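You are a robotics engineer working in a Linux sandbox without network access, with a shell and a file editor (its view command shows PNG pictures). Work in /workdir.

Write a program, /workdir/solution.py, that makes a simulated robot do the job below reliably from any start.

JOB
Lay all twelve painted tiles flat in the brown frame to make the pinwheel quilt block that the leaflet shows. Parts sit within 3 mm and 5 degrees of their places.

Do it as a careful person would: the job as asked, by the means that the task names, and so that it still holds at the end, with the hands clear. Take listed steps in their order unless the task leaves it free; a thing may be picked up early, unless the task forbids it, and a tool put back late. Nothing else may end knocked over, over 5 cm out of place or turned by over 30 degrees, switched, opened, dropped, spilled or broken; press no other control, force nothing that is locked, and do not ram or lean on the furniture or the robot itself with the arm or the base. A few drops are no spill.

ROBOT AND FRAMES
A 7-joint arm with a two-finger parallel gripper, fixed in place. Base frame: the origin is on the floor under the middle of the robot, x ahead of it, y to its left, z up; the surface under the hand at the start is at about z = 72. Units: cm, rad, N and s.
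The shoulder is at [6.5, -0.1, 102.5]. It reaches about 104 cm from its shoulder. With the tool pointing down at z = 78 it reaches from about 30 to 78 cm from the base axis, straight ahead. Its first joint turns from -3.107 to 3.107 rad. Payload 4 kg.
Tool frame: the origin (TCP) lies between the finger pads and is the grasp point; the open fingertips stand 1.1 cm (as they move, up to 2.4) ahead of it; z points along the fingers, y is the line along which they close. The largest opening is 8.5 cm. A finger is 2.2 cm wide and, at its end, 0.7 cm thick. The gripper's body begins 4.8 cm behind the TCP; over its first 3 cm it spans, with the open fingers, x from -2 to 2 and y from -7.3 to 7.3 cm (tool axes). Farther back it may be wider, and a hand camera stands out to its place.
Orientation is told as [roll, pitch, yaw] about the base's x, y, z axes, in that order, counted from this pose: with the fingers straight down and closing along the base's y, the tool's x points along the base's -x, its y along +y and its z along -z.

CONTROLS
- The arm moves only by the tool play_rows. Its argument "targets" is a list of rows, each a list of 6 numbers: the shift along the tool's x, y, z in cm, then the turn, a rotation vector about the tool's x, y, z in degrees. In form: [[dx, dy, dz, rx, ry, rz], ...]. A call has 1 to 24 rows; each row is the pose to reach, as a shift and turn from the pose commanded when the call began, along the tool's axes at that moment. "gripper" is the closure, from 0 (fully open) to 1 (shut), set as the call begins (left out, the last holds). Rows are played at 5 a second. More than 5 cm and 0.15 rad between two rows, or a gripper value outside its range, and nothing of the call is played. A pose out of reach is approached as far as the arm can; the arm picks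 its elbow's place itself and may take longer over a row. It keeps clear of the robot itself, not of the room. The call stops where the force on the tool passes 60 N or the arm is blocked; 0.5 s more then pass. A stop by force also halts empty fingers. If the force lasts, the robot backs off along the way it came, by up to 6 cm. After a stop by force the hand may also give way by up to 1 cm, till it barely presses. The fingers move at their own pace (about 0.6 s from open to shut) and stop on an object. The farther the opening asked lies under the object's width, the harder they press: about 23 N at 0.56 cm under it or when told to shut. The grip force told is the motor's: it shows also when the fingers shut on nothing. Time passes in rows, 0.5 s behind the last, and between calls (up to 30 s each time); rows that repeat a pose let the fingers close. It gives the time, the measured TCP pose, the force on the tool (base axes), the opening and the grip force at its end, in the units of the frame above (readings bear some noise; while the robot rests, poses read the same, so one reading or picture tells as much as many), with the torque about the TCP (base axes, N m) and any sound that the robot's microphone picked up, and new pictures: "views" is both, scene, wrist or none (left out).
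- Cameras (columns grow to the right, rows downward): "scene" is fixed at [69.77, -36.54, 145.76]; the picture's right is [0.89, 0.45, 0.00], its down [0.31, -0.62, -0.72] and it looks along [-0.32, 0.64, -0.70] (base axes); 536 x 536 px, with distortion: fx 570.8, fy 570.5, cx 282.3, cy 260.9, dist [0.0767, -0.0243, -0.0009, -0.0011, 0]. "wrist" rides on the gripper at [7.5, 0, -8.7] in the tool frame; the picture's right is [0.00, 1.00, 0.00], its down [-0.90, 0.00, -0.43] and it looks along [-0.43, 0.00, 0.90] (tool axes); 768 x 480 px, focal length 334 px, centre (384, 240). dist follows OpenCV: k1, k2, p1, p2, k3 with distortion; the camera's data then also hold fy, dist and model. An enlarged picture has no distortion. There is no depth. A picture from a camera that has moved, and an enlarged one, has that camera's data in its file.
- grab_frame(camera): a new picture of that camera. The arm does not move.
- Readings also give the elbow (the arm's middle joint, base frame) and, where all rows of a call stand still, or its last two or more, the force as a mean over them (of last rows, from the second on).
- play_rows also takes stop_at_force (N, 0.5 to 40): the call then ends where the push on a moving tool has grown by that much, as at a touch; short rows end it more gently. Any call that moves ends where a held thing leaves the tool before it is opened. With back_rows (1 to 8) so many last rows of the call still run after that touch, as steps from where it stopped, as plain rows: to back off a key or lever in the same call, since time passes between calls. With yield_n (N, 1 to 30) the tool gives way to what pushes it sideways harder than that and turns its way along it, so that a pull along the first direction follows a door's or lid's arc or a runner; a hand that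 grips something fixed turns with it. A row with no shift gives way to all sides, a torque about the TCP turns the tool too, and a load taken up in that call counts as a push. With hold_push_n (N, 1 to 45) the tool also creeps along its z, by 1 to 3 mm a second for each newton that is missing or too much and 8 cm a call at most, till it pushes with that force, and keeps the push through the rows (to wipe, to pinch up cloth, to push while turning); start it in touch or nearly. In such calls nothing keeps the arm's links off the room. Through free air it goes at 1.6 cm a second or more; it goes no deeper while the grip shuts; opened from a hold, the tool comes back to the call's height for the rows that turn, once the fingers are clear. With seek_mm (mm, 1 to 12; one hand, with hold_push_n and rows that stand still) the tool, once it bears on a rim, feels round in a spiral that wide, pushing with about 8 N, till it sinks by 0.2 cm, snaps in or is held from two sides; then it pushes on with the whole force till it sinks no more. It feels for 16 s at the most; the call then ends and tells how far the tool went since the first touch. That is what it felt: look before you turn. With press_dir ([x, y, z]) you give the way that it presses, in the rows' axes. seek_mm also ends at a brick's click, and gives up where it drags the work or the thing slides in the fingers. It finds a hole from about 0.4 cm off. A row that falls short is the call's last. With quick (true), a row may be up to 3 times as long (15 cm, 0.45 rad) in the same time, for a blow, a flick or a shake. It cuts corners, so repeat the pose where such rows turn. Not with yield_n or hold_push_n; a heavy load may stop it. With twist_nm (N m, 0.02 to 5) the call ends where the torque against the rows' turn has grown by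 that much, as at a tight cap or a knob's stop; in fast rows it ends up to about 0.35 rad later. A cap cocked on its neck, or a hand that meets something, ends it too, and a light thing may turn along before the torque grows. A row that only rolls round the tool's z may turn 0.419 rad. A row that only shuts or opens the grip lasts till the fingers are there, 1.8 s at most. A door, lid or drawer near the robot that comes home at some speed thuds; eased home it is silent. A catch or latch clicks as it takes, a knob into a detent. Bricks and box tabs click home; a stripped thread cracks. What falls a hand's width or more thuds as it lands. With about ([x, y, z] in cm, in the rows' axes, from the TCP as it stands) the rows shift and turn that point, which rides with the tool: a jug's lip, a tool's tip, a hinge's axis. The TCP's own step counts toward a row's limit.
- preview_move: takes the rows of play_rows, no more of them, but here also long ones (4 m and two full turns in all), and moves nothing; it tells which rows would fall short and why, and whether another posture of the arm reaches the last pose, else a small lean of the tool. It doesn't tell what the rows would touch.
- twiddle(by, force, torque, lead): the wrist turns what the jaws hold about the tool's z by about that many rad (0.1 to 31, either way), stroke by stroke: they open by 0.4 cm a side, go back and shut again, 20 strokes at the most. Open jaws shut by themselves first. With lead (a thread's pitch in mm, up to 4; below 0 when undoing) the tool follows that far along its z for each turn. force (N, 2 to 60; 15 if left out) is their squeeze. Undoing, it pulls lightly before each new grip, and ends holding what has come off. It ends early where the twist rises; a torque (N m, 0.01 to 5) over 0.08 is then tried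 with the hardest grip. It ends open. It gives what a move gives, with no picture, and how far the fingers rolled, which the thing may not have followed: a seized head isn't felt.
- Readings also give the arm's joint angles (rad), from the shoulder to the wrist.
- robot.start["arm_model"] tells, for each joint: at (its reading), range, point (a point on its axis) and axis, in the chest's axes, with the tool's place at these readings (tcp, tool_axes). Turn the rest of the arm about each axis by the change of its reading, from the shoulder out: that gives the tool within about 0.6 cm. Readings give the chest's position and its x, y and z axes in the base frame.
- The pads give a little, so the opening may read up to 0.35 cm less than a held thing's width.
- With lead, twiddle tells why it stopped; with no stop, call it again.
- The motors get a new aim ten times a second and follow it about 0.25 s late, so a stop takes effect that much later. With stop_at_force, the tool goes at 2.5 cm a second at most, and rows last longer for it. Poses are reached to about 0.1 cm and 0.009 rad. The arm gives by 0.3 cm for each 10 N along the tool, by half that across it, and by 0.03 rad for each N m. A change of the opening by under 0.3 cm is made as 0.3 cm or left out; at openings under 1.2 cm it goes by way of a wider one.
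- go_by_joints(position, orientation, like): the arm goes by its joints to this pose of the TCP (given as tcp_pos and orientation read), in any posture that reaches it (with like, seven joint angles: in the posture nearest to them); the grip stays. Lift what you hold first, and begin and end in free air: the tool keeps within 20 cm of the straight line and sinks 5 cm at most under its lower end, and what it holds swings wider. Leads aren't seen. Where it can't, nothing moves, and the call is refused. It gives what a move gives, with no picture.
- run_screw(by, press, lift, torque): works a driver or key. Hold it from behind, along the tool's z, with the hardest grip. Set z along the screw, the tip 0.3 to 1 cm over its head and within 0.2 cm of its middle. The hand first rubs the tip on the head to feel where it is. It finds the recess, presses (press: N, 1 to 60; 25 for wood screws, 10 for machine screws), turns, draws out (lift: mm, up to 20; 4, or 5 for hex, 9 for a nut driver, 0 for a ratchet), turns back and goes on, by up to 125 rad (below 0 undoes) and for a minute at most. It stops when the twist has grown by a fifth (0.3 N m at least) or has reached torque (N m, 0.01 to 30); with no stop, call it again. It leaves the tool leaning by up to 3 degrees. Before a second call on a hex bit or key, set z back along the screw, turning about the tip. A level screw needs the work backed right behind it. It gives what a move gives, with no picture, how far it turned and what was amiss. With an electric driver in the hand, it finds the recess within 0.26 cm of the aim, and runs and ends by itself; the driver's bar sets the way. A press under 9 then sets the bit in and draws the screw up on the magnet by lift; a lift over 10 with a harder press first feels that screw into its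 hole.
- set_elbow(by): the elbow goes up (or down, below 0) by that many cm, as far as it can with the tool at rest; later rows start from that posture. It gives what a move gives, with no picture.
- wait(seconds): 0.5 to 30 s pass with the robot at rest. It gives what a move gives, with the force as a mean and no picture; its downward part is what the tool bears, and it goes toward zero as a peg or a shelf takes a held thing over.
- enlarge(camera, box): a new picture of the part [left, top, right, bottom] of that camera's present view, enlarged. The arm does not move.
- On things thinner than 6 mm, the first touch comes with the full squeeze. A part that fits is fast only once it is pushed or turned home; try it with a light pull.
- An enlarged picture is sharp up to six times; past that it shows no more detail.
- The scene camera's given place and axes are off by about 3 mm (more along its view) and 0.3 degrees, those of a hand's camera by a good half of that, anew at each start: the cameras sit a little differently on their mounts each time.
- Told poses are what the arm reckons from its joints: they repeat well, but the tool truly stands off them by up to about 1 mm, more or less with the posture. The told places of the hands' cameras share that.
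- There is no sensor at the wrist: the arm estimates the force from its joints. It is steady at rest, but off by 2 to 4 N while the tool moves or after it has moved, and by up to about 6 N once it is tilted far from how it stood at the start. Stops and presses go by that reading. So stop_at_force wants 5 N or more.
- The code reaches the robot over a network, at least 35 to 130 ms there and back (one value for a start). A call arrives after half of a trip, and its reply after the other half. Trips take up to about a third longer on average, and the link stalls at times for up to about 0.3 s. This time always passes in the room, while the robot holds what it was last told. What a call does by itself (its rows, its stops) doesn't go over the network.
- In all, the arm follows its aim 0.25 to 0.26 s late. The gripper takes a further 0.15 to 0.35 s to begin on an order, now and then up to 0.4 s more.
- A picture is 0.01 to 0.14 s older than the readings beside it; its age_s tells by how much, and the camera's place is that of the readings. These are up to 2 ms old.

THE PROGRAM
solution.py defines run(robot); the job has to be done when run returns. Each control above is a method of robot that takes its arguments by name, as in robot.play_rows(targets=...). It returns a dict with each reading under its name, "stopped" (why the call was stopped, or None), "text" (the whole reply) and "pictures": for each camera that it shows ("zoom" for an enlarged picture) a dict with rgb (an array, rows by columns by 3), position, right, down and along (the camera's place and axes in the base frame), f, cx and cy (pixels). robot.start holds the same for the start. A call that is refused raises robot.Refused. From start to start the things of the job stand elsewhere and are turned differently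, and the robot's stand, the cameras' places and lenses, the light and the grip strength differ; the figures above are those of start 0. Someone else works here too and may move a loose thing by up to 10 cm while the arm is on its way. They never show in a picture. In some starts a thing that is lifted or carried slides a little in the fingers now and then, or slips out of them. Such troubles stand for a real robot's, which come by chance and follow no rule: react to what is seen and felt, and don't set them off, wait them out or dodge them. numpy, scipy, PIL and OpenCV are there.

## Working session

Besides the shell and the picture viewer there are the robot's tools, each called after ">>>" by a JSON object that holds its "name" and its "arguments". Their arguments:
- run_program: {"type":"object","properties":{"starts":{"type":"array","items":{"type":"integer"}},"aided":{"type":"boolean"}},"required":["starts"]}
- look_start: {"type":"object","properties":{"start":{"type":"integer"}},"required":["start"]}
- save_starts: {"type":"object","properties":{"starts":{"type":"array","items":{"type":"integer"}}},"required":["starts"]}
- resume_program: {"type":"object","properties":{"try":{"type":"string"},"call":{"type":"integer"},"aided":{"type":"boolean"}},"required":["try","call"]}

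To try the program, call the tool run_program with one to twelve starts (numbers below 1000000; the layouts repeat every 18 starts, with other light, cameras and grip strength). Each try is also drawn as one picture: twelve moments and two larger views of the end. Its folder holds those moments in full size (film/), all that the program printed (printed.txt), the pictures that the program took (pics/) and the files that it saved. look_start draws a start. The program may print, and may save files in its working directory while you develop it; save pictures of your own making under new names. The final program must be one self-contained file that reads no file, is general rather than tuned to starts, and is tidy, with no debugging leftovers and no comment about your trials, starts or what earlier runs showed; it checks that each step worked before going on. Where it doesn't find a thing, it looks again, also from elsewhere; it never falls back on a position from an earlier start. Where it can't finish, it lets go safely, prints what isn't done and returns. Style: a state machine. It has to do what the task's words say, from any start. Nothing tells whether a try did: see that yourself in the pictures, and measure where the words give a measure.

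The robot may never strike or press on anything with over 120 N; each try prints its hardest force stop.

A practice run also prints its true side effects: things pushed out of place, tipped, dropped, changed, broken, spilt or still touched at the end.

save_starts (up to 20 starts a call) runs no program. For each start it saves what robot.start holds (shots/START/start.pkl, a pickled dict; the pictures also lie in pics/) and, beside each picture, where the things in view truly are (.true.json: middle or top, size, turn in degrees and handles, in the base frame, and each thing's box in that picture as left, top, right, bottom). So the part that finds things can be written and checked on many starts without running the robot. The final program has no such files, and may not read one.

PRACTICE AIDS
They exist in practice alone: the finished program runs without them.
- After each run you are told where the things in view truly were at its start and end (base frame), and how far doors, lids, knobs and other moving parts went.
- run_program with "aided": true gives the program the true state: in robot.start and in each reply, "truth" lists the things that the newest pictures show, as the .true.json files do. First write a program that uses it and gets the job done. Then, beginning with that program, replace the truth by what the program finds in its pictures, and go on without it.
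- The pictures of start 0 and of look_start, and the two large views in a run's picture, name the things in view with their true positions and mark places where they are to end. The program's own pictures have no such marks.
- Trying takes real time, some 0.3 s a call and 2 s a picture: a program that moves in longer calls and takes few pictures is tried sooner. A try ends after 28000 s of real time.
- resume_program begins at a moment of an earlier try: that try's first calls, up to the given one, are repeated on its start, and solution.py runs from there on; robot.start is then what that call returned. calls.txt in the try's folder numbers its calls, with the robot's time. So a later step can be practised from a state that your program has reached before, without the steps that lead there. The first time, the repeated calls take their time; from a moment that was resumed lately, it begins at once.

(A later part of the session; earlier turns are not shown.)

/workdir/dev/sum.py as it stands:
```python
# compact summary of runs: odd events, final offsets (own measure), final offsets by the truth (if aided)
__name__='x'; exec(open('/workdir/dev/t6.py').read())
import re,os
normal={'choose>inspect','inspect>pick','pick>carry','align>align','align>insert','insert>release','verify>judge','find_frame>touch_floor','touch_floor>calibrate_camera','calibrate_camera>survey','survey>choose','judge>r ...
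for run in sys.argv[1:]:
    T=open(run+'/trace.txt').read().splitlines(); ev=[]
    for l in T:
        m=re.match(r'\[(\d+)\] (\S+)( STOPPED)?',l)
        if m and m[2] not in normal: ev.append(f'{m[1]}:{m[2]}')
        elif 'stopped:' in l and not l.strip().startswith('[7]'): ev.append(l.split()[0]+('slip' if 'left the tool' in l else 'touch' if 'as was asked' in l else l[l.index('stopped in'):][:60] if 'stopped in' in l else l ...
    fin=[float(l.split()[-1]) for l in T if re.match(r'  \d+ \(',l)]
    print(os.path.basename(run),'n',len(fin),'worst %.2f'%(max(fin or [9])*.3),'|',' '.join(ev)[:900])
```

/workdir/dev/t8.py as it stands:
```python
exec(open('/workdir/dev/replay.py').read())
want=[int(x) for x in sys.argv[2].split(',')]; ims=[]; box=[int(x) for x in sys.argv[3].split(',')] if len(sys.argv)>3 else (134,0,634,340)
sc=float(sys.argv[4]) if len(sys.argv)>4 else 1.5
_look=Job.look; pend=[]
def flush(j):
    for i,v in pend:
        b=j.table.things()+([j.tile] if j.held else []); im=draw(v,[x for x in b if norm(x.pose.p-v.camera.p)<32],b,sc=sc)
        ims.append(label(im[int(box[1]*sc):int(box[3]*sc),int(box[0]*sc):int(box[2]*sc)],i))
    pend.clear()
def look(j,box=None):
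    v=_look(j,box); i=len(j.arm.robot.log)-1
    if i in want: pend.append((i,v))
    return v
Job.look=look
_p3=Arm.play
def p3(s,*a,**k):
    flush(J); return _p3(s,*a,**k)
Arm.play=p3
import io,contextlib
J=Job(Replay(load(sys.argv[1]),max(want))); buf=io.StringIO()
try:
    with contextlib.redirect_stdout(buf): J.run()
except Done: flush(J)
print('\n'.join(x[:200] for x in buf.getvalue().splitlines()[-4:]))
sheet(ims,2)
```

>>> {"name": "run_program", "arguments": {"starts": [1,2,3,4,6,7,8,9], "aided": true}}

```text
start 1: the program ran to its end; ended at 391 s after 249 calls; force stops 0; side effects: none; picture: runs/015_start1/film.png
truly, at the start (base frame, cm): border strip middle [46.0, 35.0, 73.3], turned 72.0 degrees; red triangle tile middle [44.6, 22.1, 73.3], turned 103.0 degrees; cream triangle tile middle [42.0, -12.1, 73.3], turned 52.0 degrees; border strip middle [42.0, -31.7, 73.3], turned -2.0 degrees; yellow triangle tile middle [50.4, -22.4, 73.3], turned 5.0 degrees; cream triangle tile middle [31.6, 31.5, 73.3], turned 32.0 degrees; border strip middle [34.8, -21.9, 73.3], turned 4.0 degrees; red triangle tile middle [52.7, -11.8, 73.3], turned 110.0 degrees; cream triangle tile middle [28.0, 17.1, 73.3], turned 116.0 degrees; border strip middle [38.0, 48.4, 73.1], turned -178.0 degrees; yellow triangle tile middle [53.5, 33.8, 73.3], turned 89.0 degrees; cream triangle tile middle [30.0, -32.7, 73.3], turned 94.0 degrees; block frame middle [44.5, 3.5, 73.3], turned -90.0 degrees; quilt project board middle [42.5, 3.5, 72.3], turned -90.0 degrees; quilt block leaflet middle [69.2, 6.8, 85.3], turned -91.0 degrees
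truly, at the end (base frame, cm): border strip middle [37.2, 4.7, 74.1], turned 90.0 degrees; red triangle tile middle [44.6, 22.1, 73.3], turned 103.0 degrees; cream triangle tile middle [34.6, -16.7, 73.3], turned 50.0 degrees; border strip middle [42.8, -20.0, 73.8], turned 27.0 degrees; yellow triangle tile middle [50.4, -22.4, 73.3], turned 5.0 degrees; cream triangle tile middle [31.6, 31.5, 73.3], turned 32.0 degrees; border strip middle [45.8, 10.8, 74.1], turned 0.0 degrees; red triangle tile middle [52.7, -11.8, 73.3], turned 110.0 degrees; cream triangle tile middle [28.0, 17.1, 73.3], turned 116.0 degrees; border strip middle [51.8, 2.2, 74.1], turned -90.0 degrees; yellow triangle tile middle [53.5, 33.8, 73.3], turned 89.0 degrees; cream triangle tile middle [30.0, -32.7, 73.3], turned 94.0 degrees; block frame middle [44.5, 3.5, 73.3], turned -90.0 degrees; quilt block leaflet middle [69.2, 6.8, 85.3], turned -91.0 degrees; quilt project board middle [42.5, 3.5, 72.3], turned -90.0 degrees
cpu 76 {'play_rows': 454, 'grab_frame': 113}
Not done: blue tile 4 is not laid, red tile 5 is not laid, red tile 6 is not laid, yellow tile 7 is not laid, yellow tile 8 is not laid, cream tile 9

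start 2: the program ran to its end; ended at 542 s after 396 calls; force stops 0; side effects: none; picture: runs/015_start2/film.png
truly, at the start (base frame, cm): border strip middle [12.2, 59.9, 73.3], turned 46.0 degrees; red triangle tile middle [31.5, 53.1, 73.3], turned 91.0 degrees; cream triangle tile middle [48.8, 25.1, 73.3], turned 127.0 degrees; border strip middle [67.2, 13.9, 73.3], turned 56.0 degrees; yellow triangle tile middle [62.1, 23.3, 73.3], turned 50.0 degrees; cream triangle tile middle [8.9, 46.0, 73.6], turned 17.0 degrees; border strip middle [65.1, 0.1, 73.2], turned 72.0 degrees; red triangle tile middle [56.0, 30.4, 73.3], turned 150.0 degrees; cream triangle tile middle [29.7, 24.3, 73.4], turned -35.0 degrees; border strip middle [6.3, 67.9, 73.2], turned 137.0 degrees; yellow triangle tile middle [15.0, 53.2, 73.3], turned 130.0 degrees; cream triangle tile middle [44.8, 6.4, 73.0], turned 161.0 degrees; block frame middle [39.6, 37.5, 73.3], turned -45.0 degrees; quilt project board middle [38.2, 36.1, 72.3], turned -45.0 degrees
truly, at the end (base frame, cm): border strip middle [33.6, 33.2, 74.1], turned 135.0 degrees; red triangle tile middle [35.3, 37.5, 74.1], turned -135.0 degrees; cream triangle tile middle [35.3, 37.4, 74.1], turned 45.0 degrees; border strip middle [35.4, 43.5, 74.1], turned 45.0 degrees; yellow triangle tile middle [39.8, 41.7, 74.1], turned 135.0 degrees; cream triangle tile middle [39.8, 41.5, 74.1], turned -46.0 degrees; border strip middle [45.6, 41.7, 74.1], turned -45.0 degrees; red triangle tile middle [43.9, 37.4, 74.1], turned 45.0 degrees; cream triangle tile middle [39.7, 33.2, 74.1], turned 135.0 degrees; border strip middle [43.8, 31.5, 74.1], turned 45.0 degrees; yellow triangle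 tile middle [39.5, 33.2, 74.1], turned -45.0 degrees; cream triangle tile middle [43.9, 37.5, 74.1], turned -135.0 degrees; block frame middle [39.6, 37.5, 73.3], turned -45.0 degrees; quilt project board middle [38.2, 36.1, 72.3], turned -45.0 degrees; quilt block leaflet middle [56.5, 55.5, 85.3], turned -47.0 degrees
cpu 49 {'play_rows': 712, 'grab_frame': 126}
All twelve tiles lie in their places.

start 3: the program ran to its end; ended at 449 s after 341 calls; force stops 0; side effects: none; picture: runs/015_start3/film.png
truly, at the start (base frame, cm): border strip middle [22.8, 56.4, 73.3], turned 46.0 degrees; red triangle tile middle [43.4, 50.1, 73.3], turned -35.0 degrees; cream triangle tile middle [55.6, 15.4, 73.3], turned 155.0 degrees; border strip middle [73.3, 7.3, 73.3], turned 43.0 degrees; yellow triangle tile middle [72.7, 19.8, 73.3], turned 50.0 degrees; cream triangle tile middle [25.4, 48.5, 73.3], turned -98.0 degrees; border strip middle [81.6, 3.3, 73.3], turned -179.0 degrees; red triangle tile middle [81.6, 23.8, 72.8], turned 12.0 degrees; cream triangle tile middle [28.7, 29.4, 73.1], turned 132.0 degrees; border strip middle [20.8, 67.3, 73.3], turned -89.0 degrees; yellow triangle tile middle [38.1, 59.6, 73.3], turned -75.0 degrees; cream triangle tile middle [64.7, 8.4, 73.3], turned -105.0 degrees; quilt project board middle [48.8, 32.5, 72.3], turned -45.0 degrees; block frame middle [50.2, 34.0, 73.3], turned -45.0 degrees
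truly, at the end (base frame, cm): border strip middle [56.2, 38.2, 74.1], turned -45.0 degrees; red triangle tile middle [45.9, 34.0, 74.1], turned -135.0 degrees; cream triangle tile middle [54.5, 34.0, 74.1], turned -135.0 degrees; border strip middle [44.2, 29.7, 74.1], turned -45.0 degrees; yellow triangle tile middle [50.1, 29.7, 74.1], turned -45.0 degrees; cream triangle tile middle [50.0, 38.2, 74.1], turned -45.0 degrees; border strip middle [54.5, 28.0, 74.1], turned -135.0 degrees; red triangle tile middle [54.5, 33.9, 74.1], turned 45.0 degrees; cream triangle tile middle [45.9, 33.9, 74.1], turned 45.0 degrees; border strip middle [46.0, 40.0, 74.1], turned -135.0 degrees; yellow triangle tile middle [50.4, 38.2, 74.1], turned 135.0 degrees; cream triangle tile middle [50.3, 29.7, 74.1], turned 135.0 degrees; block frame middle [50.2, 34.0, 73.3], turned -45.0 degrees; quilt project board middle [48.8, 32.5, 72.3], turned -45.0 degrees; quilt block leaflet middle [70.1, 52.7, 85.3], turned -50.0 degrees
cpu 38 {'play_rows': 614, 'grab_frame': 116}
All twelve tiles lie in their places.

start 4: the program ran to its end; ended at 546 s after 415 calls; force stops 0; side effects: none; picture: runs/015_start4/film.png
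truly, at the start (base frame, cm): border strip middle [15.8, 56.4, 73.3], turned 46.0 degrees; red triangle tile middle [30.4, 49.1, 73.3], turned 81.0 degrees; cream triangle tile middle [39.3, 14.3, 73.3], turned 91.0 degrees; border strip middle [66.3, 7.3, 73.3], turned 43.0 degrees; yellow triangle tile middle [65.3, 16.0, 73.3], turned -50.0 degrees; cream triangle tile middle [19.0, 46.4, 73.3], turned -125.0 degrees; border strip middle [71.1, 3.9, 73.3], turned 46.0 degrees; red triangle tile middle [74.8, 23.1, 72.9], turned 12.0 degrees; cream triangle tile middle [27.8, 21.8, 72.7], turned -177.0 degrees; border strip middle [14.3, 68.6, 73.2], turned 84.0 degrees; yellow triangle tile middle [30.0, 63.3, 73.3], turned -125.0 degrees; cream triangle tile middle [48.2, 8.2, 73.3], turned -88.0 degrees; quilt project board middle [41.7, 32.5, 72.3], turned -45.0 degrees; block frame middle [43.1, 33.9, 73.3], turned -45.0 degrees
truly, at the end (base frame, cm): border strip middle [49.2, 38.2, 74.1], turned -45.0 degrees; red triangle tile middle [47.4, 33.8, 74.1], turned 45.0 degrees; cream triangle tile middle [43.2, 29.7, 74.1], turned 135.0 degrees; border strip middle [38.9, 40.0, 74.1], turned 45.0 degrees; yellow triangle tile middle [43.2, 38.3, 74.1], turned 134.0 degrees; cream triangle tile middle [43.1, 38.2, 74.1], turned -45.0 degrees; border strip middle [37.1, 29.7, 74.1], turned -45.0 degrees; red triangle tile middle [38.9, 34.1, 74.1], turned -135.0 degrees; cream triangle tile middle [47.3, 34.0, 74.1], turned -136.0 degrees; border strip middle [47.4, 27.9, 74.1], turned 45.0 degrees; yellow triangle tile middle [43.0, 29.6, 74.1], turned -45.0 degrees; cream triangle tile middle [38.9, 33.9, 74.1], turned 45.0 degrees; block frame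 middle [43.1, 34.0, 73.3], turned -45.0 degrees; quilt project board middle [41.7, 32.5, 72.3], turned -45.0 degrees; quilt block leaflet middle [59.4, 56.2, 85.3], turned -47.0 degrees
cpu 47 {'play_rows': 828, 'grab_frame': 135}
All twelve tiles lie in their places.

start 6: the program ran to its end; ended at 580 s after 415 calls; force stops 0; side effects: none; picture: runs/015_start6/film.png
truly, at the start (base frame, cm): border strip middle [37.4, 38.2, 73.3], turned -86.0 degrees; red triangle tile middle [58.4, 18.7, 73.3], turned 12.0 degrees; cream triangle tile middle [36.8, -18.7, 73.3], turned -69.0 degrees; border strip middle [47.0, -36.7, 73.3], turned -2.0 degrees; yellow triangle tile middle [55.4, -27.5, 73.3], turned 5.0 degrees; cream triangle tile middle [31.3, 27.0, 73.1], turned 90.0 degrees; border strip middle [48.9, -46.3, 73.1], turned -3.0 degrees; red triangle tile middle [53.5, -17.6, 73.3], turned -180.0 degrees; cream triangle tile middle [33.6, -0.1, 73.5], turned -78.0 degrees; border strip middle [46.9, 24.9, 73.3], turned 95.0 degrees; yellow triangle tile middle [56.5, 31.6, 73.3], turned 160.0 degrees; cream triangle tile middle [41.6, -29.8, 73.3], turned -150.0 degrees; block frame middle [49.5, -1.5, 73.3], turned -90.0 degrees; quilt project board middle [47.5, -1.5, 72.3], turned -90.0 degrees; quilt block leaflet middle [76.0, -3.9, 85.3], turned -89.0 degrees
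truly, at the end (base frame, cm): border strip middle [50.8, 5.7, 74.1], turned 180.0 degrees; red triangle tile middle [52.4, -4.7, 74.1], turned 0.0 degrees; cream triangle tile middle [52.6, -4.5, 74.1], turned -180.0 degrees; border strip middle [48.3, -8.8, 74.1], turned 0.0 degrees; yellow triangle tile middle [52.6, 1.4, 74.1], turned 90.0 degrees; cream triangle tile middle [31.3, 27.0, 73.1], turned 90.0 degrees; border strip middle [42.2, -0.3, 74.1], turned -90.0 degrees; red triangle tile middle [46.5, 1.6, 74.1], turned -180.0 degrees; cream triangle tile middle [46.4, 1.5, 74.1], turned 0.0 degrees; border strip middle [56.8, -2.8, 74.1], turned 90.0 degrees; yellow triangle tile middle [46.4, -4.5, 74.1], turned -90.0 degrees; cream triangle tile middle [52.5, 1.6, 74.1], turned -90.0 degrees; block frame middle [49.5, -1.5, 73.3], turned -90.0 degrees; quilt project board middle [47.5, -1.5, 72.3], turned -90.0 degrees; quilt block leaflet middle [76.0, -3.9, 85.3], turned -89.0 degrees
cpu 86 {'play_rows': 816, 'grab_frame': 170}
Not done: cream tile 12 is not laid

start 7: the program ran to its end; ended at 399 s after 299 calls; force stops 0; side effects: none; picture: runs/015_start7/film.png
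truly, at the start (base frame, cm): border strip middle [19.3, 59.9, 73.3], turned 46.0 degrees; red triangle tile middle [40.1, 56.1, 73.3], turned -77.0 degrees; cream triangle tile middle [52.5, 7.4, 73.3], turned -169.0 degrees; border strip middle [73.6, 12.5, 73.3], turned -133.0 degrees; yellow triangle tile middle [72.2, 22.3, 73.3], turned -127.0 degrees; cream triangle tile middle [22.3, 49.5, 73.3], turned 30.0 degrees; border strip middle [70.6, -0.3, 73.3], turned 26.0 degrees; red triangle tile middle [64.8, 31.5, 73.3], turned -34.0 degrees; cream triangle tile middle [42.6, 19.5, 73.3], turned -102.0 degrees; border strip middle [13.0, 65.9, 73.3], turned -171.0 degrees; yellow triangle tile middle [35.2, 67.4, 73.3], turned -47.0 degrees; cream triangle tile middle [58.2, 16.8, 73.3], turned -101.0 degrees; block frame middle [46.7, 37.5, 73.3], turned -45.0 degrees; quilt project board middle [45.2, 36.1, 72.3], turned -45.0 degrees; quilt block leaflet middle [67.0, 53.2, 85.3], turned -46.0 degrees
truly, at the end (base frame, cm): border strip middle [52.7, 41.7, 74.1], turned -45.0 degrees; red triangle tile middle [42.4, 37.6, 74.1], turned -135.0 degrees; cream triangle tile middle [46.7, 41.8, 74.1], turned -45.0 degrees; border strip middle [51.0, 31.5, 74.1], turned -135.0 degrees; yellow triangle tile middle [46.8, 41.7, 74.1], turned 135.0 degrees; cream triangle tile middle [46.8, 33.2, 74.1], turned 136.0 degrees; border strip middle [40.7, 33.2, 74.1], turned -45.0 degrees; red triangle tile middle [51.0, 37.4, 74.1], turned 45.0 degrees; cream triangle tile middle [42.4, 37.4, 74.1], turned 45.0 degrees; border strip middle [42.4, 43.5, 74.1], turned -135.0 degrees; yellow triangle tile middle [46.5, 33.2, 74.1], turned -45.0 degrees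; cream triangle tile middle [50.9, 37.5, 74.1], turned -135.0 degrees; block frame middle [46.7, 37.5, 73.3], turned -45.0 degrees; quilt project board middle [45.2, 36.1, 72.3], turned -45.0 degrees; quilt block leaflet middle [67.0, 53.2, 85.3], turned -46.0 degrees
cpu 31 {'play_rows': 523, 'grab_frame': 109}
All twelve tiles lie in their places.

start 8: the program ran to its end; ended at 509 s after 353 calls; force stops 0; side effects: none; picture: runs/015_start8/film.png
truly, at the start (base frame, cm): border strip middle [16.7, 56.6, 73.3], turned -135.0 degrees; red triangle tile middle [34.4, 67.5, 73.3], turned -156.0 degrees; cream triangle tile middle [51.7, 17.2, 73.3], turned -8.0 degrees; border strip middle [69.8, 10.8, 73.3], turned 43.0 degrees; yellow triangle tile middle [70.6, 25.4, 73.3], turned 65.0 degrees; cream triangle tile middle [17.5, 48.5, 73.3], turned 36.0 degrees; border strip middle [72.2, 4.9, 73.3], turned -119.0 degrees; red triangle tile middle [82.2, 13.0, 73.3], turned -68.0 degrees; cream triangle tile middle [32.8, 26.5, 73.2], turned 117.0 degrees; border strip middle [9.4, 64.2, 73.2], turned -23.0 degrees; yellow triangle tile middle [23.9, 69.3, 73.3], turned 49.0 degrees; cream triangle tile middle [58.6, 26.0, 73.3], turned -120.0 degrees; quilt project board middle [45.3, 36.1, 72.3], turned -45.0 degrees; block frame middle [46.7, 37.5, 73.3], turned -45.0 degrees
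truly, at the end (base frame, cm): border strip middle [52.7, 41.7, 74.1], turned 135.0 degrees; red triangle tile middle [51.0, 37.4, 74.1], turned 45.0 degrees; cream triangle tile middle [46.6, 41.8, 74.1], turned -45.0 degrees; border strip middle [40.6, 33.2, 74.1], turned -45.0 degrees; yellow triangle tile middle [46.5, 33.2, 74.1], turned -45.0 degrees; cream triangle tile middle [51.0, 37.5, 74.1], turned -135.0 degrees; border strip middle [42.5, 43.5, 74.1], turned 45.0 degrees; red triangle tile middle [42.5, 37.6, 74.1], turned -135.0 degrees; cream triangle tile middle [42.3, 37.4, 74.1], turned 46.0 degrees; border strip middle [50.9, 31.4, 74.1], turned 45.0 degrees; yellow triangle tile middle [46.8, 41.7, 74.1], turned 135.0 degrees; cream triangle tile middle [46.7, 33.2, 74.1], turned 135.0 degrees; block frame middle [46.7, 37.5, 73.3], turned -45.0 degrees; quilt project board middle [45.3, 36.1, 72.3], turned -45.0 degrees; quilt block leaflet middle [66.3, 56.8, 85.3], turned -50.0 degrees
cpu 36 {'play_rows': 769, 'grab_frame': 130}
All twelve tiles lie in their places.

start 9: the program ran to its end; ended at 389 s after 296 calls; force stops 0; side effects: none; picture: runs/015_start9/film.png
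truly, at the start (base frame, cm): border strip middle [17.2, 60.1, 73.3], turned -139.0 degrees; red triangle tile middle [42.7, 56.0, 73.3], turned 175.0 degrees; cream triangle tile middle [41.4, 18.1, 73.2], turned -90.0 degrees; border strip middle [69.8, 10.8, 73.3], turned 43.0 degrees; yellow triangle tile middle [69.7, 21.5, 73.3], turned 4.0 degrees; cream triangle tile middle [13.6, 44.4, 73.0], turned -149.0 degrees; border strip middle [75.7, 2.5, 73.2], turned 9.0 degrees; red triangle tile middle [64.4, 31.9, 73.3], turned 89.0 degrees; cream triangle tile middle [23.3, 39.4, 73.3], turned -142.0 degrees; border strip middle [20.4, 73.1, 73.3], turned -38.0 degrees; yellow triangle tile middle [27.1, 58.5, 73.3], turned 105.0 degrees; cream triangle tile middle [61.1, 11.9, 73.3], turned -105.0 degrees; block frame middle [46.7, 37.5, 73.3], turned -45.0 degrees; quilt project board middle [45.2, 36.1, 72.3], turned -45.0 degrees
truly, at the end (base frame, cm): border strip middle [52.7, 41.7, 74.1], turned 135.0 degrees; red triangle tile middle [50.9, 37.3, 74.1], turned 45.0 degrees; cream triangle tile middle [46.6, 33.2, 74.1], turned 135.0 degrees; border strip middle [42.4, 43.5, 74.1], turned 45.0 degrees; yellow triangle tile middle [46.8, 41.8, 74.1], turned 135.0 degrees; cream triangle tile middle [51.0, 37.6, 74.1], turned -135.0 degrees; border strip middle [40.6, 33.2, 74.1], turned -45.0 degrees; red triangle tile middle [42.4, 37.6, 74.1], turned -134.0 degrees; cream triangle tile middle [46.7, 41.8, 74.1], turned -44.0 degrees; border strip middle [50.9, 31.5, 74.1], turned 45.0 degrees; yellow triangle tile middle [46.5, 33.2, 74.1], turned -45.0 degrees; cream triangle tile middle [42.4, 37.4, 74.1], turned 45.0 degrees; block frame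 middle [46.7, 37.5, 73.3], turned -45.0 degrees; quilt project board middle [45.2, 36.1, 72.3], turned -45.0 degrees; quilt block leaflet middle [72.4, 50.6, 85.3], turned -42.0 degrees
cpu 27 {'play_rows': 572, 'grab_frame': 108}
All twelve tiles lie in their places.
```

```bash
cd /workdir; python3 dev/sum.py runs/015_*
```

```text
015_start1 n 3 worst 0.10 | [103]slip 103:carry 104:recover>verify [120]slip 120:carry 121:recover>verify 129:choose>survey 129:survey>verify 145:inspect>choose 151:inspect>shove 155:shove>choose 161:inspect>shove [167]touch 165:shove>choose 169:inspect>choose 173:inspect>choose 177:inspect>choose 181:choose>survey 181:survey>verify 195:inspect>shove 199:shove>choose 205:inspect>choose 209:choose>survey 209:survey>verify 225:inspect>choose 231:inspect>choose 235:choose>survey 235:survey>verify 249:choose>give_up 249:give_up>report
015_start2 n 12 worst 0.30 | 206:inspect>shove 210:shove>pick 218:align>set_aside [223]touch 219:set_aside>verify 230:inspect>choose 256:inspect>choose 258:inspect>shove 262:shove>pick 283:inspect>choose 331:judge>nudge 331:nudge>verify 342:judge>nudge 342:nudge>verify 353:judge>nudge 353:nudge>verify 364:judge>nudge 364:nudge>verify 375:judge>nudge 375:nudge>verify 386:judge>nudge 386:nudge>verify 397:choose>report
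015_start3 n 12 worst 0.14 | [125]slip 125:carry 126:recover>verify 134:inspect>choose 138:inspect>choose 142:inspect>choose 154:carry>set_aside 154:set_aside>verify 165:judge>nudge 165:nudge>verify [189]slip 188:insert>recover 191:recover>verify 199:judge>nudge 199:nudge>verify
015_start4 n 12 worst 0.14 | [127]slip 127:carry 128:recover>verify 144:carry>set_aside 144:set_aside>verify 177:inspect>shove 181:shove>choose [195]slip 195:carry 196:recover>verify 204:inspect>shove [211]touch 208:shove>verify 226:carry>set_aside 226:set_aside>verify 294:align>set_aside 295:set_aside>verify
015_start6 n 11 worst 0.13 | 51:inspect>choose 55:inspect>choose 261:inspect>choose 265:inspect>choose 269:inspect>choose 281:carry>set_aside 281:set_aside>verify 295:inspect>choose 319:inspect>choose 323:inspect>choose 327:inspect>choose 331:choose>survey 331:survey>verify 347:inspect>choose 351:inspect>choose 355:inspect>choose 359:inspect>choose 363:inspect>choose 365:inspect>choose 369:inspect>choose 373:inspect>choose 377:choose>survey 377:survey>verify 391:inspect>choose 395:inspect>choose 399:choose>survey 399:survey>verify 415:choose>give_up 415:give_up>report
015_start7 n 12 worst 0.15 | 95:inspect>choose 99:inspect>choose
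015_start8 n 12 worst 0.15 | 126:align>set_aside 127:set_aside>verify 160:inspect>shove 164:shove>pick [169]slip 169:carry 170:recover>verify 290:inspect>shove 294:shove>pick 299:carry>set_aside 299:set_aside>verify
015_start9 n 12 worst 0.13 | 
```

```bash
cd /workdir && cp -r src src_v2 && sed -n '/^\[103\]/,$p' runs/015_start1/trace.txt | cut -c1-150 | head -32; python3 dev/t8.py runs/015_start1 123,146,148,152,154,162 0,0,768,400 0.8
```

```text
[103] carry STOPPED [ 42.64 -15.86  80.16] 1.48 0.1
[104] recover>verify c c c r r y c b y c c
[108] verify>judge q(0.99 1.00 1.00 1.00 1.00 0.37) laid [0, 1, 2] strays []
[112] choose>inspect slot 3 blue (42.5 -22.5 74.5) cost 0.09
[112] inspect>pick q0.96 err(-0.08 -0.09 0.03) dyaw 0.1 tilt 7/7 cost 0.00 rp(0 0) swing 0.8
[116] pick>carry w 2.32 f 17.9
   [120] stopped: stopped in row 2: the held thing left the tool; the commanded pose is now the measured one
[120] carry STOPPED [ 42.59 -15.91  80.6 ] 1.76 0.1
[121] recover>verify c c c r r y c c y c
[125] verify>judge q(1.00 1.00 1.00 1.00 1.00 0.50) laid [0, 1, 2] strays []
[129] choose>survey 
[129] survey>verify c c y c c r r c b y c
[141] verify>judge q(1.00 1.00 1.00 1.00 1.00 0.77) laid [0, 1, 2] strays []
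[145] choose>inspect slot 3 blue (42.8 -19.2 73.8) cost 2.61
[145] inspect>choose 
[151] choose>inspect slot 3 blue (42.6 -19.8 73.5) cost 2.34
[151] inspect>shove room -0.13 cost 9.96
[155] shove>choose 
[161] choose>inspect slot 3 blue (42.1 -21.7 73.0) cost 10.19
[161] inspect>shove room -0.15 cost 10.49
   [167] stopped: stopped in row 7: the force on the tool changed by as much as was asked; the commanded pos
[165] shove>choose 
[169] choose>inspect slot 3 blue (40.8 -22.1 73.1) cost 10.14
[169] inspect>choose 
[173] choose>inspect slot 3 blue (41.0 -22.1 73.6) cost 2.51
[173] inspect>choose 
[177] choose>inspect slot 3 blue (41.0 -22.0 73.8) cost 1.87
[177] inspect>choose 
[181] choose>survey 
[181] survey>verify c c r y c c r b y c c
[191] verify>judge q(0.97 1.00 1.00 1.00 1.00) laid [0, 1, 2] strays []
[195] choose>inspect slot 3 blue (43.1 -20.3 74.3) cost 0.58
[151] choose>inspect slot 3 blue (42.6 -19.8 73.5) cost 2.34
[151] inspect>shove room -0.13 cost 9.96
[155] shove>choose 
[161] choose>inspect slot 3 blue (42.1 -21.7 73.0) cost 10.19
```

View /workdir/dev/v.png

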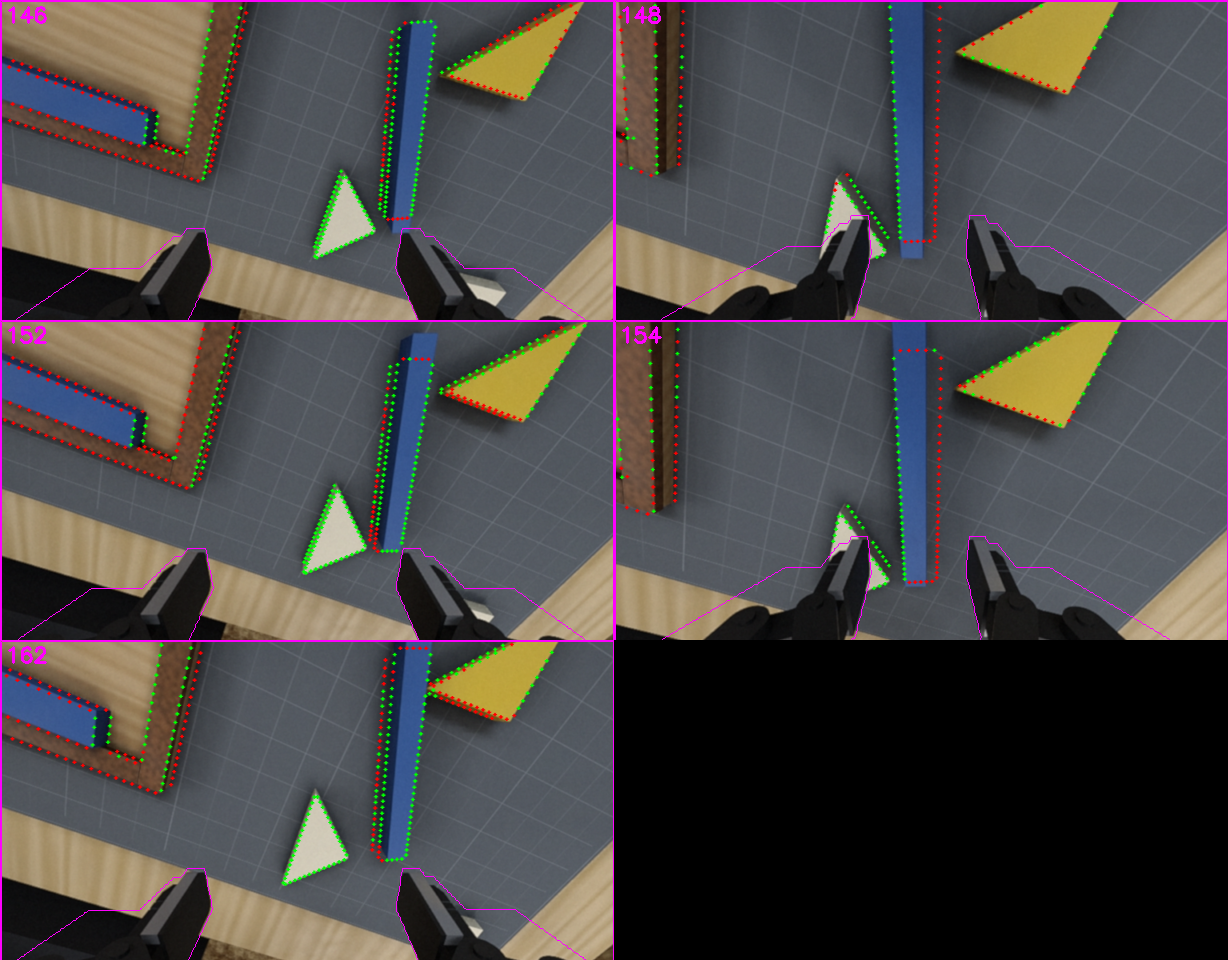

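```bash
cd /workdir && python3 dev/t8.py runs/015_start6 52,54,262,264,320,322 84,0,684,340 0.85
```

```text
[315] verify>judge q(1.00 1.00 0.93 0.99 0.90 0.99 0.99 0.95 0.98 1.00 1.00 1.00 1.00) (0.10 0.00 0.00) 0.1d t0.1 gaps(0.18 0.04 0.10 0.31 0.32 0.12 0.20 0.18) err(0.09 -0.06 -0.00) dyaw 0.1 tilt 0/0
[319] choose>inspect slot 11 cream (33.2 25.4 74.8) cost 0.13
[319] inspect>choose 
[323] choose>inspect slot 11 cream (33.3 25.4 74.3) cost 0.44
```

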